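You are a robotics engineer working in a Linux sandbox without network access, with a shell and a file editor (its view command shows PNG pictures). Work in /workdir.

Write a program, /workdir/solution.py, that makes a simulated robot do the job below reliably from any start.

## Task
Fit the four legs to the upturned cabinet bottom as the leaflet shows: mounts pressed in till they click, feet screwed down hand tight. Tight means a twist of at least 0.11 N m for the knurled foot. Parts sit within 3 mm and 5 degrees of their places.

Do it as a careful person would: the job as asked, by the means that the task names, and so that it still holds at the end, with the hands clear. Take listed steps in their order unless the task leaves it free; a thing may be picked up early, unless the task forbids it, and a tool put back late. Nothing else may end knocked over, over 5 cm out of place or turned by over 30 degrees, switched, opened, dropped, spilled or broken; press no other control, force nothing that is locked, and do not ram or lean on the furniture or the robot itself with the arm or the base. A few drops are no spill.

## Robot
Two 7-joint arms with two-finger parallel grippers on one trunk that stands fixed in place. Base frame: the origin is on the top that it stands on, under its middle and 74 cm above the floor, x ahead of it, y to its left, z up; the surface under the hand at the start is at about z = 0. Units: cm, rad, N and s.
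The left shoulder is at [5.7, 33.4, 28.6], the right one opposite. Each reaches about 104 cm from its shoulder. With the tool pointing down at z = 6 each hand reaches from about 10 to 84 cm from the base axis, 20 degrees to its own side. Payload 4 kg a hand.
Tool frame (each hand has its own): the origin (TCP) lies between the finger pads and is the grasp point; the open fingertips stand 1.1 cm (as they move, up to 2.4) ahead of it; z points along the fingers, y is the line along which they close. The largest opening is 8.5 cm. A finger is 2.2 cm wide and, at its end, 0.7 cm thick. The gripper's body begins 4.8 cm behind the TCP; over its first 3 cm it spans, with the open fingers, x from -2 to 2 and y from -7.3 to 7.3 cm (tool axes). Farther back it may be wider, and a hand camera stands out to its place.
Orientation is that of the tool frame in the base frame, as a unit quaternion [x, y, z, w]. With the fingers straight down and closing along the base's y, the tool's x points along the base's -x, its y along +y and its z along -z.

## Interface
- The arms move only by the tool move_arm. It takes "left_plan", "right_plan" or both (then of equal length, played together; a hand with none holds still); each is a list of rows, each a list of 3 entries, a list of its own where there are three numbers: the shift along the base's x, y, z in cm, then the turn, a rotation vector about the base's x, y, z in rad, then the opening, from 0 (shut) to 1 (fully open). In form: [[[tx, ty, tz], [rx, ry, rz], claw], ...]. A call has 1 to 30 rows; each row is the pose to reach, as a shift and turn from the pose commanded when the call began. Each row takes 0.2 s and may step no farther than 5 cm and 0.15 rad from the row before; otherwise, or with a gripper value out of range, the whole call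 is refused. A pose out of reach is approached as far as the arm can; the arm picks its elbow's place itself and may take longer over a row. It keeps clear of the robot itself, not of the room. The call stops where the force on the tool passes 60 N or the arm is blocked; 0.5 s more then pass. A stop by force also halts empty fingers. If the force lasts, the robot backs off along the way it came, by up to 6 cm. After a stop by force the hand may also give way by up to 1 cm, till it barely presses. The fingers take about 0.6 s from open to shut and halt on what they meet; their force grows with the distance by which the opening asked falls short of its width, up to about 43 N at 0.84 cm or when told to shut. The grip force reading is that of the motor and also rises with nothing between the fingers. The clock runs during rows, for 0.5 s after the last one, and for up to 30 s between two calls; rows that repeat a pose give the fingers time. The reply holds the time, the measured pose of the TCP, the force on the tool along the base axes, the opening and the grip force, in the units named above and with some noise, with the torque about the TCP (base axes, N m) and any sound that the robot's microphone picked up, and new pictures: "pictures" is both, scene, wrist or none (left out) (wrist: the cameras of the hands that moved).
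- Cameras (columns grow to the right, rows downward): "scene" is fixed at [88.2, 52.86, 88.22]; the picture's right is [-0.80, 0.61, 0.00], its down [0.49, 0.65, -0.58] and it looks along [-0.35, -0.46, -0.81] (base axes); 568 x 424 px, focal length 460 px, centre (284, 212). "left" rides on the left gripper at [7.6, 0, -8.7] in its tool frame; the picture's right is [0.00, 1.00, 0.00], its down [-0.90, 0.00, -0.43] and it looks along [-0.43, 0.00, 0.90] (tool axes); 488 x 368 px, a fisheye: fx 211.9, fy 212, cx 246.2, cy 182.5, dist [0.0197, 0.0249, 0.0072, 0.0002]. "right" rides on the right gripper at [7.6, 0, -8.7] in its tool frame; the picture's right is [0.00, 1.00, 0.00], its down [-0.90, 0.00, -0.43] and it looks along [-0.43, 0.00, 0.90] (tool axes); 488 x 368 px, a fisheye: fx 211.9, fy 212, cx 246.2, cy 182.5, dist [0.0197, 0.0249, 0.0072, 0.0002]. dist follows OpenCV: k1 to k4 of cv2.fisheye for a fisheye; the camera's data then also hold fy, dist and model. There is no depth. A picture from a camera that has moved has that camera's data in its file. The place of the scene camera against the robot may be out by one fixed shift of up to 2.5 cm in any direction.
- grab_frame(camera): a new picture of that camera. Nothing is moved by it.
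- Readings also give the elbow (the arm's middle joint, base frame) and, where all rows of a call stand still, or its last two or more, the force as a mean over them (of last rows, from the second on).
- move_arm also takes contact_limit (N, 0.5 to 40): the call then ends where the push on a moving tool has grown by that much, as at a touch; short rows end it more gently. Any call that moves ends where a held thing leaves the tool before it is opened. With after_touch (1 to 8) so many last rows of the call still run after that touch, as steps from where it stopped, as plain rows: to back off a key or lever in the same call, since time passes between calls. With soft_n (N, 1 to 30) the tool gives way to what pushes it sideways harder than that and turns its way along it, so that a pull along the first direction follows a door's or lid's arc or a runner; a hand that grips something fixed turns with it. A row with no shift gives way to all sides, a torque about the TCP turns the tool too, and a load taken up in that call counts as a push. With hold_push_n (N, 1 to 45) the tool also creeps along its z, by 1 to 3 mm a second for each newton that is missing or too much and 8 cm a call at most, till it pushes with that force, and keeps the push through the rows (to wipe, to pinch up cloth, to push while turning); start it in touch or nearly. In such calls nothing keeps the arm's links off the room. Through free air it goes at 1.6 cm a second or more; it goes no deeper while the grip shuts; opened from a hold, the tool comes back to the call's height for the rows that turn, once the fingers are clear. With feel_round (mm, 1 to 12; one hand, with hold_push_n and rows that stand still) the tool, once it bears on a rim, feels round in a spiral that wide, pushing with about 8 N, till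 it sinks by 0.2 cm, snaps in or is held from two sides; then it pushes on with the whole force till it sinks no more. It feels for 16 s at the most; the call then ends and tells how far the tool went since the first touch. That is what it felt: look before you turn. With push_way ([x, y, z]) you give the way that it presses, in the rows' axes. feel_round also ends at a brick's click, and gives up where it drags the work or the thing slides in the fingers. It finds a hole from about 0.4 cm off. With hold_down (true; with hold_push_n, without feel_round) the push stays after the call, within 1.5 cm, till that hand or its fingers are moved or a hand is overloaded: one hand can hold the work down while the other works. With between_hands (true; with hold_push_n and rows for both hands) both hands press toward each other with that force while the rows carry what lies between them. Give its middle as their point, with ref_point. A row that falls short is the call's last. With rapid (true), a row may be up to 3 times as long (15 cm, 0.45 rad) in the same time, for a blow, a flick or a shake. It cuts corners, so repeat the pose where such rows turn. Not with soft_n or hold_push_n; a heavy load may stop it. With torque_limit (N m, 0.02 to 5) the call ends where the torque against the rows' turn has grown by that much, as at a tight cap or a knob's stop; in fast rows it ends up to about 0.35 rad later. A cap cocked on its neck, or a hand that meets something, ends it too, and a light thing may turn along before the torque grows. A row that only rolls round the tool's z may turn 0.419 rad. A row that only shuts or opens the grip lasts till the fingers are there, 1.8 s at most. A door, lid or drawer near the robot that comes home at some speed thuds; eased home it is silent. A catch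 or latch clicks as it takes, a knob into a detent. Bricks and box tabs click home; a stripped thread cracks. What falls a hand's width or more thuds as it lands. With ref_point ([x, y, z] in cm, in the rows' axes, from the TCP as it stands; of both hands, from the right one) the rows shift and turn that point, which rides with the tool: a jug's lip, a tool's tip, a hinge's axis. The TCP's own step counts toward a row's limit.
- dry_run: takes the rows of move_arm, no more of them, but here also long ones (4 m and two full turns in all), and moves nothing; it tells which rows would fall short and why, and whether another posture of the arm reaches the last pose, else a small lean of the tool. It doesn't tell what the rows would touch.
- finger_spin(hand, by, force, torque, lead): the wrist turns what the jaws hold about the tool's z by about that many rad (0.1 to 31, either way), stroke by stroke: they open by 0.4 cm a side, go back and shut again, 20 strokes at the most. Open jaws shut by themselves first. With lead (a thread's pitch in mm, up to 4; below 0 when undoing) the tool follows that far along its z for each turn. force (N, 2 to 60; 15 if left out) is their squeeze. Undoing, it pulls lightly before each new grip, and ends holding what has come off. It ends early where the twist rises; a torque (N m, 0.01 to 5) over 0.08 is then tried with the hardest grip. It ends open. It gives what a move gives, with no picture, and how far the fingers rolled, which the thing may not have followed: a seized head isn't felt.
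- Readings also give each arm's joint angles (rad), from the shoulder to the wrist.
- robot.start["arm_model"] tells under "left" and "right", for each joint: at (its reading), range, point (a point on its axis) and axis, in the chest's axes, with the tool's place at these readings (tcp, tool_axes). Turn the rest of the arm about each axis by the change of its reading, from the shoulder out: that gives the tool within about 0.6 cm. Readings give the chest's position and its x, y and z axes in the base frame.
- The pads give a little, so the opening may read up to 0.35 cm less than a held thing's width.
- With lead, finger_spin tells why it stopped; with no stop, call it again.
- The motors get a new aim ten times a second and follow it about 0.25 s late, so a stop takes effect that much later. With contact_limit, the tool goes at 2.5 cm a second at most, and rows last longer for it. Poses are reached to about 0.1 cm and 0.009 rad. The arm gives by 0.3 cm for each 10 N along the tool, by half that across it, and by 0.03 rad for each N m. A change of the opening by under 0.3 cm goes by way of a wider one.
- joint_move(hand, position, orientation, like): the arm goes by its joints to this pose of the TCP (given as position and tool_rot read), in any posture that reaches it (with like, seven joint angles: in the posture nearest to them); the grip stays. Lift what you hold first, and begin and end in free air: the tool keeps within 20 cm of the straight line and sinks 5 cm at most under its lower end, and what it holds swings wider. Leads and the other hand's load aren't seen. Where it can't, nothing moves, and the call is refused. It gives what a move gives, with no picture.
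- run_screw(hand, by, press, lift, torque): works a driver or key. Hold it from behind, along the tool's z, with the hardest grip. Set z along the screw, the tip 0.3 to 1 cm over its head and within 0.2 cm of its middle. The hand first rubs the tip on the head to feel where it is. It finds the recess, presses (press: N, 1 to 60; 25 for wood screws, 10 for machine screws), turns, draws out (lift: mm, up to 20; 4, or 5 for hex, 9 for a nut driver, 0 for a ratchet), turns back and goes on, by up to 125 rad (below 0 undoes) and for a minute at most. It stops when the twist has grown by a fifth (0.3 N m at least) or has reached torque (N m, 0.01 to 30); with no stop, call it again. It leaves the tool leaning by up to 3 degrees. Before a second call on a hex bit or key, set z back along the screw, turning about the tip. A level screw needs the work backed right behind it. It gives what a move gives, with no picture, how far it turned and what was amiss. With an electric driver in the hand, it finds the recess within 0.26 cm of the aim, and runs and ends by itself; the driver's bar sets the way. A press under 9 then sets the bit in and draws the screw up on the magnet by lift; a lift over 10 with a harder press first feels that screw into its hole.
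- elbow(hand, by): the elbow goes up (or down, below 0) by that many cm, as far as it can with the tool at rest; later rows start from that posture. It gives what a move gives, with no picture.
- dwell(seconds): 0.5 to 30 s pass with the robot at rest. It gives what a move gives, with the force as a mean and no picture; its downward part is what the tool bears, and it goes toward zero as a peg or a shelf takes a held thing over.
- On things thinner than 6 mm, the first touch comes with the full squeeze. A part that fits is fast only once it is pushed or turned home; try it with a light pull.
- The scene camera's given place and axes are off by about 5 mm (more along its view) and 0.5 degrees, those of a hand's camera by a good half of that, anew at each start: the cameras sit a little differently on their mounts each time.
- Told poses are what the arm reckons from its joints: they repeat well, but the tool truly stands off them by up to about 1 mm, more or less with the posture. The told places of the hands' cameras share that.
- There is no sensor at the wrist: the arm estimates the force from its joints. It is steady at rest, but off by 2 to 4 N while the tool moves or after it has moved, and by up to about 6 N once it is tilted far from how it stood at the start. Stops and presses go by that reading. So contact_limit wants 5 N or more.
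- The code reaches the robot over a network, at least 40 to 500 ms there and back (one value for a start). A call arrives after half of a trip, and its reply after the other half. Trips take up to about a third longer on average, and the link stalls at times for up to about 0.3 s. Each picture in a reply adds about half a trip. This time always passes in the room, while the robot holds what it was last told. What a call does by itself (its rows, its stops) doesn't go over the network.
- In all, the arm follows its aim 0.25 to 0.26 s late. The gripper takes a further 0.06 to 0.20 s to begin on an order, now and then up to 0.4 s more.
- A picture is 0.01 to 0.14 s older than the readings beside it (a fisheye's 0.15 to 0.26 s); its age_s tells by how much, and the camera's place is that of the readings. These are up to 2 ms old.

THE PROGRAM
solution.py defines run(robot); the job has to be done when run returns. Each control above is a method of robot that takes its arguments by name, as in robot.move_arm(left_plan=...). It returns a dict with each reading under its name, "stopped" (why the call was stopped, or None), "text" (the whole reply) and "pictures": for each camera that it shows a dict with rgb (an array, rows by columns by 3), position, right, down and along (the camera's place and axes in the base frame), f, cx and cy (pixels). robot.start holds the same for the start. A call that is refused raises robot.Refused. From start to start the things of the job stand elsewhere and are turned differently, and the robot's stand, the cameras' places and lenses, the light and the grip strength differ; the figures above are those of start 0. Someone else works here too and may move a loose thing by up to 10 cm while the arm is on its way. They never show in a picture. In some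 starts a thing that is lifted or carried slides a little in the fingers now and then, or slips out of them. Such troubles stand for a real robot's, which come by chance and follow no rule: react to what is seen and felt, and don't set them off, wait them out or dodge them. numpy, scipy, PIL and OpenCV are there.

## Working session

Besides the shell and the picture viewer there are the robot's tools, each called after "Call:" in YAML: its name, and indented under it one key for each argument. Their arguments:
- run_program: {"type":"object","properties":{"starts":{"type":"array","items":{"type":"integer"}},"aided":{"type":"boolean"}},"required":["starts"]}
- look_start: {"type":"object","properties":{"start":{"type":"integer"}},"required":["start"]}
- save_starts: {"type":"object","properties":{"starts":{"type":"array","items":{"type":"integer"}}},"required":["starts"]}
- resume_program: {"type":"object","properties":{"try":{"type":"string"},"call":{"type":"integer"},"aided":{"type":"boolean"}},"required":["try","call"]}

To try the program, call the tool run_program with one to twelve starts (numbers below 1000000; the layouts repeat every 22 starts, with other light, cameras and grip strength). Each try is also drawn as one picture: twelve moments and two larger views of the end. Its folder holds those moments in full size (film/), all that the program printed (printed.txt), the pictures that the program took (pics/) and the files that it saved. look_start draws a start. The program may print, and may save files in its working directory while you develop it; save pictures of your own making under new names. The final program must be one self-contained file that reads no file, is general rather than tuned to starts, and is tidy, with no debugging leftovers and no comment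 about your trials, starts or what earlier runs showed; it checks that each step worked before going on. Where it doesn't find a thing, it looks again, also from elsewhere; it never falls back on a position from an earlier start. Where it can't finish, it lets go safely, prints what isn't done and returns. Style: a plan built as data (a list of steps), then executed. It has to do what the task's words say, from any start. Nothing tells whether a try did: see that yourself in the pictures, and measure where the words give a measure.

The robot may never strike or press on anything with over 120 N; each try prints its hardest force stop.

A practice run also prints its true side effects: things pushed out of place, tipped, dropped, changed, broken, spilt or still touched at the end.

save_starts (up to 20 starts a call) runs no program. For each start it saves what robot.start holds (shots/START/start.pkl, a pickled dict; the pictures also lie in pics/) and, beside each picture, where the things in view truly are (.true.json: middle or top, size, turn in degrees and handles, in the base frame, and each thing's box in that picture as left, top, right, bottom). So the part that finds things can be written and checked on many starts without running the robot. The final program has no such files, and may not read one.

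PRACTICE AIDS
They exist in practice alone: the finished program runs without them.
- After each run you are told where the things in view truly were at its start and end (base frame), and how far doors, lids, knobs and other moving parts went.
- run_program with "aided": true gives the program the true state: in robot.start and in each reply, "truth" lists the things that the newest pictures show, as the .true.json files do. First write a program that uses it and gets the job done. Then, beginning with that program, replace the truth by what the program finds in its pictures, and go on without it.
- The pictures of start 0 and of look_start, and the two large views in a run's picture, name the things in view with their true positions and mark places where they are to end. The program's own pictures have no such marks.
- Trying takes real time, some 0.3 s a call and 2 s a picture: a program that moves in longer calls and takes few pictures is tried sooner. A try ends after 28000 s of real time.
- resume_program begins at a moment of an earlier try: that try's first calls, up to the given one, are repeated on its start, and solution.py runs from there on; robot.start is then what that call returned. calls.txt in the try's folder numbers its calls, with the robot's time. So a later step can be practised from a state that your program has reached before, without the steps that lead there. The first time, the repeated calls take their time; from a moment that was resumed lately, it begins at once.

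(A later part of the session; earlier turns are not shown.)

```bash
cd /workdir; cat src/7_job.py
```

```text
# ---------------------------------------------------------------- the job

# Poses of the tool to look from, as: ahead of a place, to the hand's own side of it, height, turn, lean about y.
PANEL_LOOKS = [(0, 0, 22, 0, 0), (3, 0, 16, 0, -0.25), (0, 4, 18, 1.5, 0), (-2, 2, 20, 3.0, 0)]
SURVEY_LOOKS = [(6, 4, 22, 3.0, -0.1), (7, 22, 22, 3.0, 0), (7, 38, 22, 3.0, 0), (-6, 36, 24, 1.6, 0),
                (-10, 42, 24, 0.3, 0.2), (-10, 24, 24, 0.2, 0.2), (7, 18, 23, 0.1, 0), (7, 38, 23, 0.3, 0)]
CLOSE_LOOKS = [(3, 6, 19, 0.5, 0), (0, -3, 19, 1.6, 0), (-2, 5, 19, 3.0, 0), (2, 2, 19, 4.4, 0)]
STATION_LOOKS = [(0, 0, 22, turn, 0) for turn in (0.5, 2.5, 4.5)]

# Round the panel's middle: the corners of the bench, and the places that a survey sees poorly.
BENCH_CORNERS = np.array([[-42, -47], [25, 49]])
BLIND_SPOTS = np.array([[-33, -29], [-33, 29], [-30, 42], [-30, -41]])

LOOSE, TIGHT, FIRM = 0.06, 0.15, 0.20   # N m; tight is the 0.11 asked for and a margin for the reading's noise
STROKE = 0.033                          # rad; so short that arm and pads give way before the mount unlatches
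STROKES = 32                            # enough to take a foot from where it begins to resist to the thread's end


class Job:
    def __init__(self, robot):
        self.robot = robot
        self.hands = [Hand(robot, 'right', -1), Hand(robot, 'left', 1)]
        self.bench = Bench()
        self.vain_grips = []    # poses of the tool at which a pick came to nothing

    # ------------------------------------------------------------ getting about

    def route(self, hand, goal, width=None, then=()):
        """Stops to the goal, if there is a clear way and the arm can follow it and go on from there."""
        width = width or hand.width
        for lead in itertools.chain([[]], ways_out(hand, self.bench, width)):
            stops = find_route(hand, self.bench, [hand.tool, *lead][-1], goal, width, hand.load)
            if stops and hand.can_go([*lead, *stops, *then]):
                return lead + stops
        return None

    def go(self, hand, *goals):
        """Go to the first of the goals to which there is a way."""
        for goal in goals:
            stops = self.route(hand, goal)
            if stops:
                return hand.move(*stops)
        raise Trouble(f'the {hand.name} hand has no clear way')

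    def go_aside(self, hand, position):
        """Go to a place off the work, with the wrist at ease if it can be."""
        self.go(hand, *[rolled(hand.upright(position), turn) for turn in (0, 2, -2)], pose(position, hand.tool[:3, :3]))

    def park(self, hand):
        place = np.array([46, self.bench.panel[1, 3] + 47 * hand.side, 29])
        if np.linalg.norm(hand.tool[:3, 3] - place) > 8:
            self.go_aside(hand, place)

    def straighten(self, hand):
        """Unwind an arm high up before its shoulder, where that swings the hand least."""
        for x, z in ((37, 40), (34, 43)):
            if hand.is_wound_up():
                self.go_aside(hand, [x, hand.shoulder[1], z])
                hand.unwind()

    def take_turn(self, hand):
        """Get the other arm out of this one's way, and this one ready."""
        for other in self.hands:
            if other is not hand:
                self.park(other)
        self.straighten(hand)

    def hand_for(self, point):
        return self.hands[int(point[1] > self.bench.panel[1, 3])]

    # ------------------------------------------------------------ looking

    def look_round(self, hand, place, looks):
        """Views from those of the looks round the place that the hand can get to."""
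        self.take_turn(hand)
        views = []
        for ahead, aside, z, turn, lean in looks:
            axes = rot([0, lean, 0]) @ rot_z(turn * hand.side) @ DOWN
            stops = self.route(hand, pose([place[0] + ahead, place[1] + aside * hand.side, z], axes), FULL_OPENING)
            if stops:
                hand.claw = 1.0
                hand.move(*stops)
                views.append(hand.look())
        return views

    def locate_panel(self):
        """Find the panel by its outline, which is coarse: a known pose is kept unless the panel has been moved."""
        bench = self.bench
        for hand in self.hands:
            for looks in ([(0, 0, 25, 0.1, 0)], [(0, 14, 28, 0.3, 0), (0, -8, 26, 0.3, 0), (4, 0, 25, 3.0, 0)]):
                panel, quality = find_panel(self.look_round(hand, bench.panel[:2, 3], looks))
                if quality > 0.5:
                    if level_distance(panel, bench.panel) > 0.8 or abs(heading(panel) - heading(bench.panel)) > 0.04:
                        bench.panel = panel
                    return
        raise Trouble('the panel is not to be seen')

    def get_bearings(self):
        """Find the panel, set both cameras right by its holes, and find the leaflet and the parts."""
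        bench, views = self.bench, []
        self.locate_panel()
        for hand in self.hands:
            own = self.look_round(hand, bench.panel[:2, 3], PANEL_LOOKS + SURVEY_LOOKS)
            panel, hand.mounting, holes = fit_holes(own, bench.panel, hand.mounting)
            if holes < 20:
                raise Trouble('too few holes are to be seen in the panel')
            bench.panel = pose(panel[:3, 3], rot_z(heading(panel)))
            views += own
        bench.board = shifted(bench.panel, -PANEL_TOP * UP)
        self.take_full_stock(views)

    def survey(self):
        self.locate_panel()
        middle = self.bench.board[:2, 3]
        self.take_full_stock([view for hand in self.hands for view in self.look_round(hand, middle, SURVEY_LOOKS)])

    def take_full_stock(self, views):
        """Find the leaflet and the loose parts; as long as one is missing, look closer where it may be."""
        bench, middle = self.bench, self.bench.board[:2, 3]
        bench.leaflet = find_leaflet(views, bench.board)[0]
        spots = self.take_stock(views, *(middle + BENCH_CORNERS))
        doubtful = [part.frame[:3, 3] for part in bench.loose if part.quality < SURE]
        spots.sort(key=lambda spot: bench.scenery_gap(spot * [1, 1, 0]) < 4)
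        for spot in doubtful + spots[:4] + list(middle + BLIND_SPOTS) + spots[4:8]:
            if bench.missing():
                self.look_closer(spot)

    def take_stock(self, views, low, high, thorough=False):
        """Bring the loose parts between two corners up to date, and tell the grey spots that none explains."""
        bench = self.bench
        for part in list(bench.loose):
            middle = part.frame[:3, 3]
            near = best_views(views, middle, 4)
            if len(near) > 1 and np.all((low < middle[:2]) & (middle[:2] < high)):
                bench.loose.remove(part)
                fit = polish(refine(part.kind, part.frame, near, others=bench.parts()), near, bench.parts())
                if fit.quality > SURE and bench.can_rest(fit):
                    bench.loose.append(fit)
        spots = find_parts(views, low, high, bench, thorough)
        if not bench.missing():
            bench.loose = [part for part in bench.loose if part.quality > SURE]
        return spots

    def look_closer(self, spot):
        """Look at a place from several sides, leaning if it is very near or far, and take what is there into stock."""
        lean = math.atan2(np.clip(spot[0], 42, 58) - spot[0], 48)
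        looks = [(ahead + z * math.sin(lean), aside, z * math.cos(lean), turn, lean)
                 for ahead, aside, z, turn, _ in CLOSE_LOOKS]
        low, high = self.bench.board[:2, 3] + BENCH_CORNERS
        views = self.look_round(self.hand_for(spot), spot, looks)
        self.take_stock(views, np.maximum(spot[:2] - 9, low), np.minimum(spot[:2] + 9, high), thorough=True)

    def measure_load(self, hand, view, thorough=False):
        """Bring the held part's pose in the hand up to date; it may have slid or swung between the pads."""
        kind, others, slack = hand.load.kind, self.bench.parts(), (0.3, 0.3, 0.3, 0.1, 0.1, 0.3)
        before = view.tool @ hand.load.frame
        fit = refine(kind, before, [view], others=others, slack=slack)
        if fit.quality < 0.55:
            starts = [view.tool @ pose([x, 0, z], rot([0, swing, 0])) @ hand.load.frame
                      for x in (-0.7, 0, 0.7) for z in (-0.5, 0.5, 1.5, 2.5) for swing in (-0.3, 0, 0.3)]
            fits = [fit] + [refine(kind, start, [view], others=others, slack=slack) for start in starts]
            fit = max(fits, key=lambda part: part.evidence - 30 * angle_between(part.frame[:3, 2], before[:3, 2]))
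        if thorough:
            fit = polish(fit, [view], others, trust=0.04, slack=slack)
        if fit.quality < FAINT:
            raise Trouble(f'the {kind.name} does not sit well in the hand')
        hand.load.frame = np.linalg.inv(view.tool) @ fit.frame

    def measure_base(self, kind, number, view):
        """The pose of what takes the part at a station, as the view shows it."""
        base = self.bench.base(kind, number)
        if kind is MOUNT:
            guesses = apply(base, [[-PEG_SPAN, 0, 0], [PEG_SPAN, 0, 0]])
            holes = [find_hole(view, guess, 1.3) for guess in guesses]      # the held mount may hide one of them
            shifts = [hole - guess for hole, guess in zip(holes, guesses) if hole is not None]
            if not shifts or abs((shifts[-1] - shifts[0]) @ base[:3, 0]) > 0.2:
                raise Trouble('the holes are not where they were')
            return rolled(shifted(base, np.mean(shifts, 0)), (shifts[-1] - shifts[0]) @ base[:3, 1] / (2 * PEG_SPAN))
        fit = refine(BELOW[kind], base, [view], (9, 6, 4, 3, 2, 2), self.bench.parts([(BELOW[kind], number)]),
                     slack=(1, 1, 0.02, 0.003, 0.003, 0.1 if kind is LEG else 0.003))
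        if fit.quality < FAINT:
            raise Trouble(f'the {fit.kind.name} is not where it was')
        return fit.frame

    def see_fitted(self, hand, kind, number):
        """The pose of a leg or foot at its station, seen from here or else from round about; None if it isn't in."""
        bench = self.bench
        seat, others = bench.fitted_part(kind, number).frame, bench.parts([(kind, number)])
        depths = (0, THREAD_LENGTH / 2, THREAD_LENGTH) if kind is FOOT else (0,)
        slack = (0.3, 0.3, 0.4, 0.03, 0.03, 0.05)
        for again in (False, True):
            views = self.look_round(hand, seat[:2, 3], STATION_LOOKS) if again else [hand.look()]
            fits = [refine(kind, shifted(seat, -depth * UP), views, others=others, slack=slack) for depth in depths]
            fit = max(fits, key=lambda part: part.evidence)
            if fit.quality > 0.5 and level_distance(fit.frame, seat) < 0.45 and fit.frame[2, 3] < seat[2, 3] + 0.45:
                return fit.frame
        return None

    # ------------------------------------------------------------ taking and leaving parts

    def reach_for(self, kind, number):
        """Bring a hand to just behind a hold on a loose part of this kind, a near and sure one if it can be."""
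        def reluctance(part):
            return (sum(distance(tool, part.frame) < 5 for tool in self.vain_grips), part.quality < SURE,
                    distance(part.frame, bench.panel) > 10, distance(part.frame, bench.station(number)))

        bench = self.bench
        for part in sorted((part for part in bench.loose if part.kind is kind), key=reluctance):
            for hand, hold, stands in hold_plans(self.hands, bench, part, number):
                tool, opened = hold.tool_at(part.frame), hold.width + FINGER_ROOM
                if any(distance(tool, vain) < 2 and turn_between(tool, vain) < 0.32 for vain in self.vain_grips):
                    continue
                self.take_turn(hand)
                stops = self.route(hand, backed(tool, STAND_OFF), opened, then=[tool, shifted(tool, 11 * UP)])
                if stops:
                    hand.claw = opened / FULL_OPENING
                    hand.move(*stops)
                    return hand, part, hold, stands
        raise Trouble(f'no loose {kind.name} is to be seen that a hand can take')

    def pick(self, hand, part, hold):
        """Make sure that the part is still there, grip it and lift it."""
        kind, view = part.kind, hand.look()
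        self.bench.loose.remove(part)
        self.vain_grips.append(hold.tool_at(part.frame))
        others = self.bench.parts()
        there = refine(kind, part.frame, [view], others=others, slack=(0.1, 0.1, 0.1, 0.05, 0.05, 0.3))
        if there.quality < LIKELY or distance(there.frame, part.frame) > 0.7:
            raise Trouble(f'the {kind.name} is no longer where it was')
        tool = hold.tool_at(matched(polish(there, [view, *part.views[:3]], others, trust=0.01).frame, part.frame))
        hand.move(backed(tool, STAND_OFF))
        if hand.feel(tool, 10) and distance(hand.tool, tool) > 0.3:
            raise Trouble(f'the fingers met something on the way to the {kind.name}')
        hand.set_fingers(0)
        if abs(hand.width - hold.width) > 0.45:
            raise Trouble(f'the fingers missed the {kind.name}')
        if hand.feel(shifted(hand.tool, 4 * UP), 20) and hand.width > hold.width - 0.45:
            raise Trouble(f'the {kind.name} is caught on something')
        hand.load = replace(hold)
        hand.check_load()
        self.vain_grips.pop()

    def let_go(self, hand):
        hand.load = None
        hand.set_fingers(hand.width + FINGER_ROOM)
        hand.move(backed(hand.tool, STAND_OFF), step=1.5)
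        hand.move(shifted(hand.tool, 2 * UP))

    def put_down(self, hand, stands=None):
        """Leave the held part on the best of the stands that the hand can serve, and tell where."""
        load = hand.load
        stands = stands or self.bench.stands(load, math.inf)
        for home, tool in itertools.islice(placings(hand, self.bench.solids(), stands, load), 60):
            stops = self.route(hand, shifted(tool, 4 * UP), then=[tool, backed(tool, STAND_OFF)])
            if stops:
                break
        else:
            raise Trouble(f'there is no room to put the {load.kind.name} down')
        hand.move(*stops)
        try:
            self.measure_load(hand, hand.look())
            turn_matters = load.kind is MOUNT and tilt(home) > 0.1
            tool = load.tool_at(home if turn_matters else matched(home, hand.tool @ load.frame))
            hand.move(shifted(tool, 1.5 * UP))
        except Trouble:
            if not hand.load:
                raise
        hand.feel(shifted(tool, -0.15 * UP), 7, 0.15)
        self.let_go(hand)
        return home[:3, 3]

    def carry_to_station(self, hand, number):
        """Take the held part beside its station, with a look at it over the bare panel; tell whether there is a way."""
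        for middle, onward, tool in deliveries(hand, self.bench, hand.load, number):
            stops = self.route(hand, middle, then=[*onward, tool, shifted(tool, -hand.load.kind.entry * UP)])
            if stops:
                hand.move(*stops)
                self.measure_load(hand, hand.look(), thorough=True)
                hand.move(*onward)
                return True
        return False

    def insert(self, hand, number):
        """Line the held part up with its seat by sight, put it in and let go."""
        load, kind, beside = hand.load, hand.load.kind, hand.tool
        hand.latched = kind is not MOUNT
        for misses in range(4):
            view = hand.look()
            self.measure_load(hand, view, thorough=misses > 0)
            held = hand.tool @ load.frame
            seat = max(seats(kind, self.measure_base(kind, number, view)), key=lambda seat: seat[:3, 0] @ held[:3, 0])
            seat = seat if kind.symmetry else matched(seat, held)
            tool = load.tool_at(seat)
            hand.move(shifted(tool, (kind.entry + 2.5) * UP))
            hand.settle(shifted(tool, (kind.entry + 0.6) * UP))
            if self.press_in(hand, seat):
                self.bench.fitted[kind, number] = np.linalg.inv(self.bench.panel) @ seat
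                return self.let_go(hand)
            hand.move(shifted(tool, (kind.entry + 3) * UP), beside, step=1.5)
        raise Trouble(f'the {kind.name} does not go in')

    def press_in(self, hand, seat):
        """Lower the held part into its seat, and tell whether it is home and the station's mount has clicked."""
        def proud():
            return (hand.tool @ hand.load.frame)[2, 3] - seat[2, 3]

        def is_home():
            return hand.latched and (kind is MOUNT or proud() < 0.3 * (1 + kind.entry))

        kind = hand.load.kind
        hand.feel(shifted(hand.tool, -(proud() + 0.6) * UP), 8, 0.25)
        if proud() > 0.6 * kind.entry and not is_home():
            hand.play([hand.tool] * 3, hold_push_n=10, feel_round=3, push_way=[0, 0, -1])
        for force in (15, 28):
            if not hand.latched and proud() < 0.7 * kind.entry:
                hand.feel(shifted(hand.tool, -(proud() + 0.04 * force) * UP), force, 0.15)
        return is_home()

    # ------------------------------------------------------------ screwing

    def spin(self, hand):
        """Spin the foot down with a light grip, and tell whether it has begun to resist."""
        reply = self.robot.finger_spin(hand=hand.name, by=28, force=5, torque=0.06, lead=10 * THREAD_PITCH)
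        return bool(hand.read(reply)['stopped'])

    def tighten(self, hand, stroke):
        """Turn the foot on by one stroke, and give the twist that it bore: the reading's drop at letting go."""
        if hand.roll(hand.tool) > 1.5:
            hand.settle(hand.upright(hand.tool[:3, 3]))
        hand.set_fingers(0)
        hand.play([rolled(hand.tool, stroke * min(1, row / 6)) for row in range(1, 10)])
        loaded = hand.twist
        hand.set_fingers(hand.width + 1)
        return loaded - hand.twist

    def turn_till_tight(self, hand, loose):
        """Turn the foot till it is tight, and give the mean twist that it bore in the last strokes."""
        twists, stroke, popped, hand.latched = [], STROKE, False, True
        for _ in range(4 * STROKES):
            if loose:
                twists = []
                if not any(self.spin(hand) for _ in range(3)):
                    break
            twists.append(self.tighten(hand, stroke))
            if not hand.latched:
                popped = True
                self.latch_again(hand)
                hand.set_fingers(hand.width + 1)
            borne, at_end = np.mean(twists[-10:]), len(twists) >= STROKES
            if len(twists) >= 10:
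                if borne >= (TIGHT if popped or at_end else FIRM):
                    return borne
                stroke = STROKE if popped or borne >= TIGHT else 1.2 * STROKE
            loose = at_end and borne < LOOSE
        raise Trouble('the foot does not come tight')

    def latch_again(self, hand):
        hand.set_fingers(0)
        for force in (15, 28):
            if not hand.latched:
                hand.feel(shifted(hand.tool, -0.05 * force * UP), force, 0.15)
        if not hand.latched:
            raise Trouble('the mount has popped out and does not click again')

    # ------------------------------------------------------------ the steps

    def fit(self, kind, number):
        """Fit a part at a station; one that can't go there as it is held is left on the panel and taken anew."""
        bench = self.bench
        if (kind, number) in bench.fitted:
            if kind is MOUNT or self.see_fitted(self.hand_for(bench.station(number)[:3, 3]), kind, number) is not None:
                return
            del bench.fitted[kind, number]
            self.survey()
        for _ in range(6):
            hand, part, hold, stands = self.reach_for(kind, number)
            self.pick(hand, part, hold)
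            if stands is None and self.carry_to_station(hand, number):
                self.insert(hand, number)
                if kind is not MOUNT and self.see_fitted(hand, kind, number) is None:
                    raise Trouble(f'the {kind.name} did not stay in its place')
                return
            self.look_closer(self.put_down(hand, stands))
        raise Trouble(f'the {kind.name} does not come to lie so that it can be fitted')

    def screw_down(self, number):
        seat = self.bench.fitted_part(FOOT, number).frame[:3, 3]
        hand, home = self.hand_for(seat), seat[2] - THREAD_LENGTH
        hold = hold_at(FOOT, FOOT_WIDTH, hand.upright(seat)[:3, :3], FOOT_RIM)
        above = hold.tool_at(pose(seat + STAND_OFF * UP))
        self.take_turn(hand)
        hand.claw = (FOOT_WIDTH + FINGER_ROOM) / FULL_OPENING
        self.go(hand, above)
        foot = self.see_fitted(hand, FOOT, number)
        if foot is None:
            raise Trouble('the foot is not on its leg')
        if distance(hand.tool, above) > 1:
            self.go(hand, above)
        tool = hold.tool_at(pose(foot[:3, 3]))
        hand.move(shifted(tool, 2 * UP))
        hand.settle(tool)
        twist = self.turn_till_tight(hand, loose=foot[2, 3] > home + 0.3)
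        self.let_go(hand)
        foot = self.see_fitted(hand, FOOT, number)
        if foot is None or foot[2, 3] > home + 0.45:
            raise Trouble('the foot has not gone all the way down')
        self.bench.fitted[FOOT, number] = shifted(self.bench.fitted[FOOT, number], -THREAD_LENGTH * UP)
        print(f'Foot {number + 1} is down and bore a twist of {twist:.2f} N m.')

    def clear_hands(self):
        for hand in self.hands:
            self.park(hand)

    def empty_hands(self):
        """Put down what is held, on the panel or else straight below, and draw the hands back from the bench."""
        for hand in self.hands:
            if hand.load and hand.still_holds():
                with contextlib.suppress(Trouble):
                    hand.feel(shifted(hand.tool, 3 * UP), 20)
                    self.put_down(hand)
            if hand.load:
                hand.feel(shifted(hand.tool, -hand.tool[2, 3] * UP), 7)
                self.let_go(hand)
            elif hand.tool[2, 3] < 16:
                if hand.claw == 0:
                    hand.set_fingers(hand.width + FINGER_ROOM)
                hand.feel(backed(hand.tool, STAND_OFF), 20)

    def recover(self):
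        self.empty_hands()
        if self.bench.board is not None:
            self.survey()


def make_plan():
    """The steps, each as its name and its calls."""
    numbers = range(len(STATIONS))
    return ([('find the panel and the parts', [(Job.get_bearings,)])]
            + [(f'press in mount {k + 1}', [(Job.fit, MOUNT, k)]) for k in numbers]
            + [(f'put in leg {k + 1}', [(Job.fit, LEG, k)]) for k in numbers]
            + [(f'screw on foot {k + 1}', [(Job.fit, FOOT, k), (Job.screw_down, k)]) for k in numbers]
            + [('take the hands away', [(Job.clear_hands,)])])


def attempt(job, name, calls):
    """Make the calls, and tell whether all went well. Whatever goes wrong, the robot must get to let go."""
    try:
        for action, *arguments in calls:
            action(job, *arguments)
        return True
    except Exception as trouble:
        print(f'{name}: {trouble}')
        return False


def run(robot):
    job, plan = Job(robot), make_plan()
    for index, (name, calls) in enumerate(plan):
        if not attempt(job, name, calls) and not any(attempt(job, name, [(Job.recover,), *calls]) for _ in range(6)):
            for action in (Job.empty_hands, Job.clear_hands):
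                attempt(job, 'let go', [(action,)])
            print('Not done: ' + '; '.join(name for name, _ in plan[index:]))
            return
    print('All four legs are fitted.')
```

```bash
cd /workdir; cat src/5_hand.py
```

```text
# ---------------------------------------------------------------- the hands

class Trouble(Exception):
    """Something went wrong that another look and another go may mend."""


class Hand:
    ROLL_RANGE = 2.7                                        # of the wrist, either way, that plans may use
    USUAL_POSTURE = [-0.3, 0.2, -0.3, 1.55, 0.1, 1.5, 0.0]

    def __init__(self, robot, name, side):
        self.robot, self.name, self.side = robot, name, side
        model = robot.start['arm_model'][name]
        chain = np.array([model['point'][k] for k in (1, 3, 5)] + [model['tcp']])
        self.shoulder = chain[0] + robot.start['chest position']
        self.upper_arm, self.forearm, self.hand_length = np.linalg.norm(np.diff(chain, axis=0), axis=1)
        self.mounting = np.zeros(6)     # the camera's true place against its told one
        self.claw = 1.0
        self.load = None                # the hold on a part, if there is one
        self.latched = None             # whether a mount was last heard to snap in or to pop out
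        self.read(robot.start)

    def read(self, reply):
        self.reply = reply
        axes = Rotation.from_quat(reply[self.name + '_tool_rot']).as_matrix()
        self.tool = pose(reply[self.name + '_position'], axes)
        self.width = reply[self.name + '_opening']
        self.joints = reply[self.name + '_joint angles']
        self.twist = reply[self.name + '_moment'][2]
        for sound in re.findall('snap|pop', ' '.join(re.findall('heard:.*', reply['text']))):
            self.latched = sound == 'snap'
        return reply

    def wrist(self, tool):
        return apply(tool, -self.hand_length * UP)

    def elbow(self, tool):
        """Roughly where the elbow is with the tool at this pose; None if the arm can't get there."""
        wrist = self.wrist(tool)
        span = np.linalg.norm(wrist - self.shoulder)
        if not 26 < span < self.upper_arm + self.forearm - 0.9:
            return None
        way = (wrist - self.shoulder) / span
        along = (span ** 2 + self.upper_arm ** 2 - self.forearm ** 2) / (2 * span)
        elbow = self.shoulder + along * way + math.sqrt(self.upper_arm ** 2 - along ** 2) * unit(UP - way[2] * way)
        return elbow if angle_between(wrist - elbow, tool[:3, 2]) < 2.02 else None

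    def easy_turn(self, tool):
        """The turn about the vertical at which the wrist is in the middle of its range there."""
        x, y, _ = self.wrist(tool) - self.shoulder
        return self.side * (math.pi - 0.3) + math.atan2(y, max(x, 30))

    def upright(self, position):
        """The tool's pose there with the fingers down and the wrist at ease."""
        return pose(position, rot_z(self.easy_turn(pose(position, DOWN))) @ DOWN)

    def split(self, tool, near=None):
        """An orientation as a lean from straight down and a turn about the vertical."""
        near = self.easy_turn(tool) if near is None else near
        lean = unit(np.cross(-UP, tool[:3, 2])) * angle_between(-UP, tool[:3, 2])
        return lean, near + wrap(heading(rot(-lean) @ tool[:3, :3] @ DOWN) - near)

    def roll(self, tool):
        return abs(self.split(tool)[1] - self.easy_turn(tool))

    def is_wound_up(self):
        """Whether the shoulder or the wrist has gone over into a posture that reaches less."""
        return abs(self.joints[0]) > 1.65 or abs(self.joints[4]) > 2.0 or self.joints[5] < 0

    def unwind(self):
        """Go by the joints to the usual posture for the present pose, unless the robot finds no way."""
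        with contextlib.suppress(self.robot.Refused):
            self.read(self.robot.joint_move(hand=self.name, position=self.reply[self.name + '_position'],
                                            orientation=self.reply[self.name + '_tool_rot'], like=self.USUAL_POSTURE))

    def path(self, stops, step=4.0, swing=0.13):
        """Poses in small steps from the first stop through the others, with the wrist kept off its ends."""
        poses = []
        wound = self.side * self.joints[6] if stops[0] is self.tool else 0
        lean, turn = self.split(stops[0], self.easy_turn(stops[0]) - wound)
        for start, goal in zip(stops, stops[1:]):
            new_lean, new_turn = self.split(goal, turn)
            if abs(new_turn - turn) > 0.3 or level_distance(start, goal) > 8:
                new_turn = self.split(goal)[1]
            count = max(1, math.ceil(max(distance(start, goal) / step,
                                         (np.linalg.norm(new_lean - lean) + abs(new_turn - turn)) / swing)))
            for t in np.arange(1, count + 1) / count:
                poses.append(pose((1 - t) * start[:3, 3] + t * goal[:3, 3],
                                  rot((1 - t) * lean + t * new_lean) @ rot_z((1 - t) * turn + t * new_turn) @ DOWN))
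            poses.append(goal)
            lean, turn = new_lean, new_turn
        return poses

    def rows(self, poses):
        """The poses as a plan for this hand, whose turns run on past half a circle without a jump."""
        rows, turn = [], np.zeros(3)
        for frame in poses:
            short = rotvec(frame[:3, :3] @ self.tool[:3, :3].T)
            long = short - 2 * math.pi * unit(short)
            turn = short if np.linalg.norm(short - turn) < np.linalg.norm(long - turn) else long
            rows.append([(frame[:3, 3] - self.tool[:3, 3]).tolist(), turn.tolist(), self.claw])
        return {self.name + '_plan': rows}

    def can_go(self, stops):
        try:
            return 'fall short' not in self.robot.dry_run(**self.rows(self.path([self.tool, *stops], 30, 0.9)))['text']
        except self.robot.Refused:
            return False

    def play(self, poses, **options):
        """Run through the poses in one call, and tell why it stopped early, if it did."""
        stopped = self.read(self.robot.move_arm(**self.rows(poses), **options))['stopped']
        self.check_load()
        return stopped

    def check_load(self):
        if self.load and self.width < self.load.width - 1.2:
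            name, self.load = self.load.kind.name, None
            raise Trouble(f'the {name} slipped out of the {self.name} hand')

    def move(self, *stops, step=None):
        """Go through the stops in free air, more gently with a load."""
        poses = self.path([self.tool, *stops], step or (2.0 if self.load else 4.0))
        for first in range(0, len(poses), 30):
            stopped = self.play(poses[first:first + 30])
            if stopped:
                raise Trouble(f'the {self.name} arm was stopped: {stopped}')
        if distance(self.tool, stops[-1]) > 1.0:
            raise Trouble(f'the {self.name} arm fell short')

    def settle(self, goal):
        """Take up the last millimetre to the goal."""
        for _ in range(3):
            self.move(goal)
            if distance(self.tool, goal) < 0.04 and turn_between(self.tool, goal) < 0.005:
                break

    def feel(self, goal, force, step=0.5):
        """Go slowly toward the goal, and tell whether something was touched on the way."""
        step = max(step, distance(self.tool, goal) / 28)
        return bool(self.play(self.path([self.tool, goal], step), contact_limit=force))

    def set_fingers(self, width):
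        self.claw = min(1.0, width / FULL_OPENING)
        self.play([self.tool] * 3)

    def still_holds(self):
        try:
            self.set_fingers(0)
        except Trouble:
            return False
        return True

    def look(self):
        self.play([self.tool], pictures='wrist')
        return View(self.reply['pictures'][self.name], self.tool, round(self.width, 1), self.mounting)
```

```bash
cd /workdir; cat src/6_bench.py; cat dev/x6.py; cat dev/hook.py | head -80; cat mk.sh
```

```text
# ---------------------------------------------------------------- the bench as it is known, and ways across it

CRUISE = 11.0           # the least height for an empty hand that crosses the bench: over any standing leg
SKIM = PANEL_TOP + 2.5  # and for a carried part: low, so that it does not fall far if it slips
STAND_OFF = 5.0         # how far behind the grip the hand has a last look
FINGER_ROOM = 1.6       # how much wider than a part the fingers open
MAX_PITCH = 0.45        # a part that is held farther off its axis is stood up and taken anew
STAND_SPOTS = [(0, 0), (7, 0), (0, -8), (0, 8), (-5, 0)]
BELOW = {LEG: MOUNT, FOOT: LEG}


class Bench:
    def __init__(self):
        self.panel = pose([52, 0, PANEL_TOP])   # the middle of the work space, until the panel has been seen
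        self.board = None
        self.leaflet = None
        self.loose = []
        self.fitted = {}    # (kind, station) to the part's pose in the panel's axes

    def station(self, number):
        return self.panel @ pose(lifted(STATIONS[number], 0), rot_z(math.pi / 2))

    def fitted_part(self, kind, number):
        return Part(kind, self.panel @ self.fitted[kind, number])

    def parts(self, without=()):
        return ([part for part in self.loose if part not in without]
                + [self.fitted_part(*key) for key in self.fitted if key not in without])

    def missing(self):
        """Whether some part is neither fitted nor surely found."""
        kinds = [kind for kind, _ in self.fitted] + [part.kind for part in self.loose if part.quality > SURE]
        return any(kinds.count(kind) < len(STATIONS) for kind in KINDS)

    def scenery(self):
        """Pose and shape of what stands on the bench besides the job."""
        things = [(pose(), post) for post in ARM_POSTS]
        if self.board is not None:
            things += [(self.board, prism) for prism in TRAY]
        if self.leaflet is not None:
            things.append((self.leaflet @ LEAFLET_AXES, LEAFLET))
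        return things

    def scenery_gap(self, points):
        return np.min([prism.gap(apply(np.linalg.inv(frame), points)) for frame, prism in self.scenery()], 0)

    def solids(self, without=(), scenery=True):
        solids = [(self.panel, Prism(PANEL_OUTLINE, -1.8, 0))] + (self.scenery() if scenery else [])
        if self.board is not None:
            solids += [(self.board, prism) for prism in BOARD]
        solids += [(part.frame, prism) for part in self.parts(without) for prism in part.kind.prisms]
        return [(np.linalg.inv(frame), prism, apply(frame, prism.corners)) for frame, prism in solids]

    def can_rest(self, part):
        """Whether a further part may lie so: on something, and not in the bench, the scenery or another part."""
        middle, skin = part.frame[:3, 3], apply(part.frame, part.kind.skin)
        cores = apply(part.frame, [prism.corners.mean(0) for prism in part.kind.prisms])
        rivals = [other for other in self.parts() if other.kind is not BELOW.get(part.kind)]
        return (skin[:, 2].min() > -0.6 and self.scenery_gap(middle) > -0.5
                and room(self.solids(scenery=False), skin) < 0.7
                and all(distance(other.frame, part.frame) > 2.5 for other in self.parts())
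                and all(other.gap(skin).min() > -0.7 and other.gap(cores).min() > 0 for other in rivals))

    def base(self, kind, number):
        """The pose of what takes a part at a station: the pair of holes, the mount or the leg."""
        return self.station(number) if kind is MOUNT else self.fitted_part(BELOW[kind], number).frame

    def stands(self, hold, most_lean):
        """Poses in which a held part can be left on the middle of the panel, each with a cost.

        The more upright the better; one that lies is best taken up again from the side, where the arms have room."""
        kind, result = hold.kind, []
        leans = [(lean, 0) for lean in kind.rests] + list(kind.tips)
        leans = sorted({(sign * x, sign * y) for x, y in leans for sign in (1, -1) if x + y < most_lean})
        pads_level = rot_z(0 if kind is MOUNT else -math.atan2(hold.frame[1, 1], hold.frame[1, 0]))
        for lean, yaw in itertools.product(leans, np.arange(12) * math.pi / 6):
            axes = rot_z(yaw) @ rot([*lean, 0]) @ pads_level
            cost = math.hypot(*lean)
            if cost > 1:
                cost += abs(axes[0, 2 if cost < 3 else 0])
            result += [(self.panel @ pose([x, y, kind.height(axes)], axes), cost) for x, y in STAND_SPOTS]
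        return result


def seats(kind, base, lift=0.0):
    """The poses in which a part is home on its base, or lifted above that."""
    return [base @ pose((kind.seat + lift) * UP) @ turn for turn in kind.turns()]


def room(solids, points):
    """The least gap between the points and the solids, as far as it is under 2 cm."""
    least = 2.0
    low, high = points.min(0), points.max(0)
    for inverse, prism, corners in solids:
        near, far = corners.min(0) - 2, corners.max(0) + 2
        if (near < high).all() and (far > low).all():
            close = points[((points > near) & (points < far)).all(1)]
            least = min(least, prism.gap(apply(inverse, close)).min(initial=2.0))
    return least


def body_points(width, load=None):
    points = hand_points(round(width, 1))
    return np.vstack([points, apply(load.frame, load.kind.skin)]) if load else points


def arm_room(hand, solids, tools, body, wanted=0.0):
    """The least gap round hand, load and forearm at these poses, or the first one that is less than wanted."""
    least = 2.0
    for tool in tools:
        elbow = hand.elbow(tool)
        if elbow is None:
            return -9.0
        forearm = np.linspace(hand.wrist(tool), elbow, 12)
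        forearm = (forearm[:, None] + 6 * np.vstack([np.eye(3), -np.eye(3)])).reshape(-1, 3)
        least = min(least, room(solids, apply(tool, body)), room(solids, forearm))
        if least < wanted:
            break
    return least


def find_route(hand, bench, start, goal, width, load=None):
    """Stops that lead up, across and down to the goal, clear of everything; None if there are none.

    An empty hand goes over what is in the way; a part is rather carried round it."""
    body, solids, middle = body_points(width, load), bench.solids(), bench.panel[0, 3]
    lowest, rises = max(start[2, 3], goal[2, 3]), (0, 3, 6, 10, 15, 21)
    start_in, goal_in = (shifted(frame, [middle - frame[0, 3], 0, 0]) for frame in (start, goal))
    ways = [[], [start_in], [goal_in], [start_in, goal_in]]
    if level_distance(start, goal) > 12:
        lowest = max(lowest, (SKIM if load else CRUISE) - min((body @ frame[2, :3]).min() for frame in (start, goal)))
        if load:
            rises = (0, 1, 2, 3, 4.5) + rises[2:]
            asides = [shifted(start, step) for radius in (5, 10, 16) for step in lifted(circle(radius, 8), 0)]
            asides = [aside for aside in asides if level_distance(aside, goal) < level_distance(start, goal) + 2
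                      and abs(aside[0, 3] - middle) < max(abs(start[0, 3] - middle), 12) + 0.1]
            ways += [[aside] for aside in asides]
            ways += [[aside, shifted(aside, [middle - aside[0, 3], 0, 0]), goal_in] for aside in asides[:8]]
    for z in lowest + np.array(rises):
        def raised(frame):
            return shifted(frame, (z - frame[2, 3]) * UP)

        if arm_room(hand, solids, hand.path([raised(goal), goal], 2.5), body) < 0.15:
            return None
        for way in ways:
            stops = [raised(frame) for frame in (start, *way, goal)]
            if arm_room(hand, solids, hand.path(stops, 2.0 if load else 3.0, 0.25)[1:-2], body, 1.5) >= 1.5:
                return [stop for stop in stops if min(distance(stop, start), distance(stop, goal)) > 0.01] + [goal]
    return None


def ways_out(hand, bench, width):
    """First stops for an arm that can't rise where it is: a wound wrist turns back, an outstretched arm draws in."""
    def is_clear(stops, gap):
        return all(room(solids, apply(tool, body)) > gap for tool in hand.path(stops, 2.0))

    body, solids = body_points(width, hand.load), bench.solids()
    eased = rolled(hand.tool, -0.65 * hand.side * hand.joints[6])
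    if abs(hand.joints[6]) > hand.ROLL_RANGE and is_clear([hand.tool, eased], 0.2):
        yield [eased]
    inward = hand.shoulder - hand.wrist(hand.tool)
    if np.linalg.norm(inward) > hand.upper_arm + hand.forearm - 8:
        leads = [[shifted(hand.tool, rise * UP), shifted(hand.tool, rise * UP + way * unit(inward * [1, 1, 0]))]
                 for way in (8, 14) for rise in (0.5, 2, 4)]
        clear = [lead for lead in leads if is_clear(lead, 0.8)]
        yield from clear[::max(1, len(clear) - 1)]


def placings(hand, solids, homes, load):
    """Of the homes (pose and cost) for the load, those that the hand can serve, the cheapest first."""
    options = []
    for home, cost in homes:
        tool = load.tool_at(home)
        lean = angle_between(tool[:3, 2], -UP)
        if lean < 1.6 and hand.elbow(tool) is not None and hand.roll(tool) < hand.ROLL_RANGE:
            options.append((cost + 0.3 * lean + 0.05 * hand.roll(tool) ** 2, home, tool))
    for _, home, tool in sorted(options, key=lambda option: option[0]):
        leaving, coming = [tool, backed(tool, STAND_OFF)], [shifted(tool, z * UP) for z in (1, 4, 8)]
        if (arm_room(hand, solids, [tool], body_points(load.width)) > 0.25
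                and arm_room(hand, solids, leaving, body_points(load.width + FINGER_ROOM)) > 0.4
                and arm_room(hand, solids, coming, body_points(load.width, load)) > 0.4):
            yield home, tool


def deliveries(hand, bench, load, number):
    """Ways to bring a load to its station: a pose over the bare panel, stops to beside the seat, a pose over it."""
    kind = load.kind
    poised = [(seat, 0) for seat in seats(kind, bench.base(kind, number), kind.entry)]
    for home, tool in placings(hand, bench.solids([(BELOW.get(kind), number)]), poised, load):
        ahead = unit(tool[:3, 0] * [1, 1, 0])
        beside = shifted(tool, 3 * UP - 6.5 * ahead)
        low = shifted(tool, (bench.panel - home)[:3, 3] * [1, 1, 0] - 3.25 * ahead)
        low[2, 3] += SKIM + 0.5 - apply(home, kind.corners)[:, 2].min()
        middle = next((middle for middle in (shifted(low, rise * UP) for rise in range(0, 12, 2))
                       if arm_room(hand, bench.solids(), [middle], body_points(load.width, load)) > 1.7), None)
        if middle is not None and max(hand.roll(middle), hand.roll(beside)) < hand.ROLL_RANGE:
            onward = find_route(hand, bench, middle, beside, load.width, load)
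            if onward:
                yield middle, onward, tool


def hold_options(hand, solids, part, most_pitch):
    """The holds on a loose part that leave room all round, the best first."""
    options = []
    for hold in holds(part.kind):
        tool = hold.tool_at(part.frame)
        lean, slant = angle_between(tool[:3, 2], -UP), abs(tool[2, 1])
        if hold.pitch < most_pitch and lean < 1.15 and slant < 0.65:
            roll = hand.roll(tool)
            strain = 0.3 * lean + 0.3 * slant + 0.015 * roll ** 2 + (roll > hand.ROLL_RANGE)
            options.append((hold.cost + strain, hold, tool))
    ready = []
    for cost, hold, tool in sorted(options, key=lambda option: option[0]):
        while ready and ready[0][0] <= cost:
            yield ready.pop(0)[1]
        coming = [backed(tool, back) for back in (0, STAND_OFF / 2, STAND_OFF)]
        gap = arm_room(hand, solids, coming, body_points(hold.width + FINGER_ROOM))
        if gap > 0.2:
            leaving = [shifted(tool, z * UP) for z in (0.2, 3, 7, 11)]
            gap = min(gap, arm_room(hand, solids, leaving, body_points(hold.width)))
        if gap > 0.2:
            ready = sorted(ready + [(cost + 0.4 * max(0, 1.2 - gap) ** 2, hold)], key=lambda option: option[0])
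    for _, hold in ready:
        yield hold


def hold_plans(hands, bench, part, number):
    """Ways to take a part, the best first: the hand, the hold, and stands for it (None: straight to the station)."""
    def direct(hand):
        for hold in hold_options(hand, around, part, MAX_PITCH):
            if any(deliveries(hand, bench, hold, number)):
                yield hand, hold, None

    def by_stand(hand, most_lean):
        for hold in hold_options(hand, around, part, math.inf):
            stands = bench.stands(hold, most_lean)
            if any(placings(hand, around, stands, hold)):
                yield hand, hold, stands

    around, lean = bench.solids([part]), tilt(part.frame)
    aside, station_aside = (frame[1, 3] - bench.panel[1, 3] for frame in (part.frame, bench.station(number)))
    hands = sorted(hands, key=lambda hand: -hand.side * (aside + station_aside))
    near = [hand for hand in hands if hand.side * aside > -18]
    for group in (near, [hand for hand in hands if hand not in near]):
        ways = [direct(hand) for hand in group]
        ways += [by_stand(hand, most) for most in (max(0.1, lean - 0.4), lean + 0.4) for hand in group]
        for way in ways:
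            yield from itertools.islice(way, 25)



def run(robot):
    job = Job(robot); h = job.hands[1]; h.claw = h.width / FULL_OPENING
    b = job.bench; b.panel = pose([48, -2, 2.7]); b.board = pose([48, -2, 0])
    for k in range(4):
        for kind, z in ((MOUNT, 3.45), (LEG, 7.4), (FOOT, 11.1)):
            if kind is not FOOT or k < 2: b.fitted[kind, k] = np.linalg.inv(b.panel) @ shifted(b.station(k), (z - 2.7) * UP)
    print(h.tool[:3, 3], h.joints, h.width, [len(w) for w in ways_out(h, b, h.width)])
    job.park(h); print(h.tool[:3, 3], h.joints)
    job.straighten(h); print(h.tool[:3, 3], h.joints)


# ======== development hook (not part of the final program)
import pickle, time, traceback
np.set_printoptions(precision=2, suppress=True, linewidth=200)
_LOG = open('log.txt', 'w'); _VIEWS = []; _Q = []; _S = dict(clock=0, truth=[], n=0)
_NAMES = {'mount': 'leg mount', 'leg': 'cabinet leg', 'foot': 'knurled foot'}
def _say(*a): print('%6.1f #%d' % (_S['clock'], _S['n']), *a, file=_LOG, flush=True)
class _Proxy:
    def __init__(s, r): s.r = r; s.start = r.start; s.Refused = r.Refused
    def __getattr__(s, name):
        def call(**kw):
            r = getattr(s.r, name)(**kw); _S['n'] += 1
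            if r.get('truth'): _S['truth'] = r['truth']
            _S['clock'] = r.get('clock', _S['clock'])
            extra = [l[:230] for l in r['text'].split('\n') if not l.startswith(('left_', 'right_', 'chest', 'clock', 'left joints', 'right joints', 'every row', 'pictures', 'left:', 'right:')) and l.strip()]
            h = kw.get('hand') or ('left' if 'left_plan' in kw else 'right')
            opts = {k: v for k, v in kw.items() if not k.endswith('_plan') and k != 'pictures'}
            if name != 'dry_run': _Q.append((_S['n'], h, r[h + '_position'], r[h + '_tool_rot'], r[h + '_joint angles'], r[h + '_elbow']))
            if name == 'dry_run':
                if extra: _say('    dry', [extra[0].replace('(1 is at the shoulder)', '').replace('hand would fall short', '')[:150]], 'q', [q for q in _Q if q[1] == h][-1:] and [q for q in _Q if q[1] == h][-1][4])
            elif extra or opts or r['stopped']: _say('    ', name, opts, r[h + '_position'], 'F', r[h + '_wrist_force'], 'Mz', r[h + '_moment'][2], 'op', r[h + '_opening'], extra)
            for k, p in (r.get('pictures') or {}).items(): _S['pic'] = p; _S['hand'] = k
            return r
        return call
def _err(kind, f):
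    T = [t for t in _S['truth'] if t['name'] == _NAMES[kind.name]]
    s = '%s %s yaw %.1f tilt %.1f' % (kind.name, f[:3, 3], math.degrees(heading(f)), math.degrees(tilt(f)))
    if not T: return s
    t = min(T, key=lambda t: np.linalg.norm(f[:3, 3] - t['centre']))
    return s + ' | err %s yaw %.1f tilt %.1f' % (f[:3, 3] - t['centre'], math.degrees(wrap(heading(f) - math.radians(t['yaw']), 2 * math.pi / (kind.symmetry or 1e4))), math.degrees(tilt(f)) - t['tilt'])
def _wrap(cls, name, after=None, before=None):
    f = getattr(cls, name)
    def g(*a, **k):
        if before: before(*a, **k)
        r = f(*a, **k)
        if after: after(r, *a, **k)
        return r
    setattr(cls, name, g)
def _looked(v, hand):
    v.n = len(_VIEWS)
    _VIEWS.append(dict(pic={**_S['pic'], 'rgb': cv2.imencode('.png', _S['pic']['rgb'])[1]}, tool=hand.tool, width=hand.width, hand=hand.name, mounting=hand.mounting, truth=_S['truth'], call=_S['n'],
                       load=hand.load and (hand.load.kind.name, hand.load.frame.copy()), parts=[(p.kind.name, p.frame) for p in _S['job'].bench.parts()]))
_wrap(Hand, 'look', _looked)
_wrap(Job, '__init__', lambda r, job, robot: _S.update(job=job))
def _stock(r, job, views, low, high, **k):
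    full = high[0] - low[0] > 30
    _say('STOCK' if full else 'closer', 'views', views and (views[0].n, views[-1].n), 'panel', job.bench.panel[:3, 3], 'leaflet', job.bench.leaflet[:2, 3], 'spots', np.array(r)[:, :2].round().tolist() if r else 0)
    for p in job.bench.loose:
        if np.all((low < p.frame[:2, 3]) & (p.frame[:2, 3] < high)): _say('    st', _err(p.kind, p.frame), 'q %.2f' % p.quality)
_wrap(Job, 'take_stock', _stock)
_wrap(Job, 'reach_for', lambda r, job, kind, n: _say('PICK', r[0].name, n, 'direct' if r[3] is None else 'via stand', _err(kind, r[1].frame)))
_wrap(Job, 'pick', lambda r, job, hand, part, grip: _say('  picked lean %.0f turn %.1f' % (np.degrees(np.linalg.norm(hand.split(hand.tool)[0])), hand.split(hand.tool)[1]), 'op', hand.width, 'load', hand.load.frame[:3, 3], 'pitch %.0f' % np.degrees(hand.load.pitch), 'q', hand.joints))
_refine = refine
def refine(*a, **k):
    p = _refine(*a, **k); _S['q'] = p.quality; _S['fit'] = p; return p
_polish = polish
def polish(*a, **k):
    p = _polish(*a, **k); _S['q'] = p.quality; return p
def _moved(hand):
    d = np.linalg.inv(_S['before']) @ hand.load.frame
    return 'moved %.2f %s' % (np.linalg.norm(d[:3, 3]), np.degrees(rotvec(d[:3, :3])).round())
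_wrap(Job, 'measure_load', lambda r, job, hand, view, **k: _say('  v%d load' % view.n, _moved(hand), 'op', hand.width, 'q %.2f' % _S['q'], _err(hand.load.kind, view.tool @ hand.load.frame)),
      lambda job, hand, view, **k: _S.update(before=hand.load.frame.copy()))
_wrap(Job, 'measure_base', lambda r, job, kind, n, view: _say('  v%d base' % view.n, 'q %.2f' % _S['q'], _err(BELOW[kind], r) if kind in BELOW else (r[:3, 3], round(math.degrees(heading(r)), 1))))
_wrap(Job, 'press_in', lambda r, job, hand, seat: _say('  PRESSED' if r else '  MISSED', hand.load.kind.name, 'proud %.2f' % ((hand.tool @ hand.load.frame)[2, 3] - seat[2, 3]), hand.latched))
_wrap(Job, 'see_fitted', lambda r, job, hand, kind, n: _say('  INPLACE', r is not None, 'q %.2f' % _S['q'], *(() if r is None else ('off', r[:3, 3] - job.bench.fitted_part(kind, n).frame[:3, 3], _err(kind, r)))))
_wrap(Hand, 'unwind', lambda r, hand: _say('UNWOUND', hand.name, hand.joints), lambda hand: _say('UNWIND', hand.name, hand.joints))
_wrap(Job, 'carry_to_station', lambda r, job, hand, n: r or _say('NOCARRY', hand.name, hand.joints))
_attempt = attempt
def attempt(job, name, calls):
    def guard(action):
        def g(*a):
            try: action(*a)
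            except Trouble: raise
            except Exception: _say('CRASH'); traceback.print_exc(file=_LOG); raise
        return g
    return _attempt(job, name, [(guard(c[0]), *c[1:]) for c in calls])
_find_leaflet = find_leaflet
def find_leaflet(*a):
#!/bin/bash
cd /workdir; cat src/[0-9]_*.py > solution.py
[ "$1" = final ] || cat dev/hook.py >> solution.py
[ -n "$2" ] && cat "$2" >> solution.py
python -m py_compile solution.py && wc -l solution.py
```

```bash
cd /workdir; sed -n '485,525p;555,595p' runs/037_start7000/calls.txt | cut -c1-220; cat runs/037_start7000/printed.txt
```

```text
485 963.6 s move_arm
486 964.4 s move_arm
487 964.6 s dry_run
488 966.8 s move_arm
489 967.6 s move_arm
490 967.9 s dry_run
491 970.1 s move_arm
492 970.9 s move_arm
493 971.1 s dry_run
494 973.3 s move_arm
495 974.0 s move_arm
496 974.2 s dry_run
497 980.0 s move_arm
498 980.2 s dry_run
499 983.0 s move_arm
500 983.2 s dry_run
501 984.6 s move_arm
502 984.8 s dry_run
503 985.0 s dry_run
504 989.1 s move_arm
505 989.9 s move_arm
506 990.0 s dry_run
507 992.2 s move_arm
508 993.0 s move_arm
509 993.2 s dry_run
510 996.6 s move_arm
511 997.4 s move_arm
512 997.5 s dry_run
513 1001.1 s move_arm
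514 1002.0 s move_arm
515 1002.1 s dry_run
516 1004.3 s move_arm
517 1005.1 s move_arm
518 1005.3 s dry_run
519 1007.5 s move_arm
520 1008.3 s move_arm
521 1008.5 s dry_run
522 1010.9 s move_arm
523 1011.7 s move_arm
524 1031.4 s move_arm
525 1031.6 s dry_run
555 1080.0 s dry_run
556 1082.4 s move_arm
557 1083.2 s move_arm
558 1083.4 s dry_run
559 1089.2 s move_arm
560 1089.3 s dry_run
561 1091.9 s move_arm
562 1092.1 s dry_run
563 1093.5 s move_arm
564 1093.7 s dry_run
565 1093.9 s dry_run
566 1097.8 s move_arm
567 1098.6 s move_arm
568 1098.8 s dry_run
569 1100.9 s move_arm
570 1101.7 s move_arm
571 1101.9 s dry_run
572 1105.3 s move_arm
573 1106.1 s move_arm
574 1106.3 s dry_run
575 1109.9 s move_arm
576 1110.7 s move_arm
577 1110.8 s dry_run
578 1113.0 s move_arm
579 1113.8 s move_arm
580 1114.0 s dry_run
581 1116.2 s move_arm
582 1117.0 s move_arm
583 1117.2 s dry_run
584 1119.3 s move_arm
585 1120.2 s move_arm
586 1139.5 s move_arm
587 1139.7 s dry_run
588 1146.0 s move_arm
589 1146.2 s dry_run
590 1147.7 s move_arm
591 1147.9 s dry_run
592 1151.2 s move_arm
593 1151.3 s dry_run
594 1157.6 s move_arm
595 1158.4 s move_arm
screw on foot 1: the foot slipped out of the right hand
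Foot 1 is down and bore a twist of 0.20 N m.
screw on foot 2: the foot is no longer where it was
screw on foot 2: the left hand has no clear way
screw on foot 2: the left hand has no clear way
screw on foot 2: the left hand has no clear way
screw on foot 2: the left hand has no clear way
screw on foot 2: the left hand has no clear way
Foot 2 is down and bore a twist of 0.21 N m.
Foot 3 is down and bore a twist of 0.20 N m.
Foot 4 is down and bore a twist of 0.21 N m.
All four legs are fitted.
```

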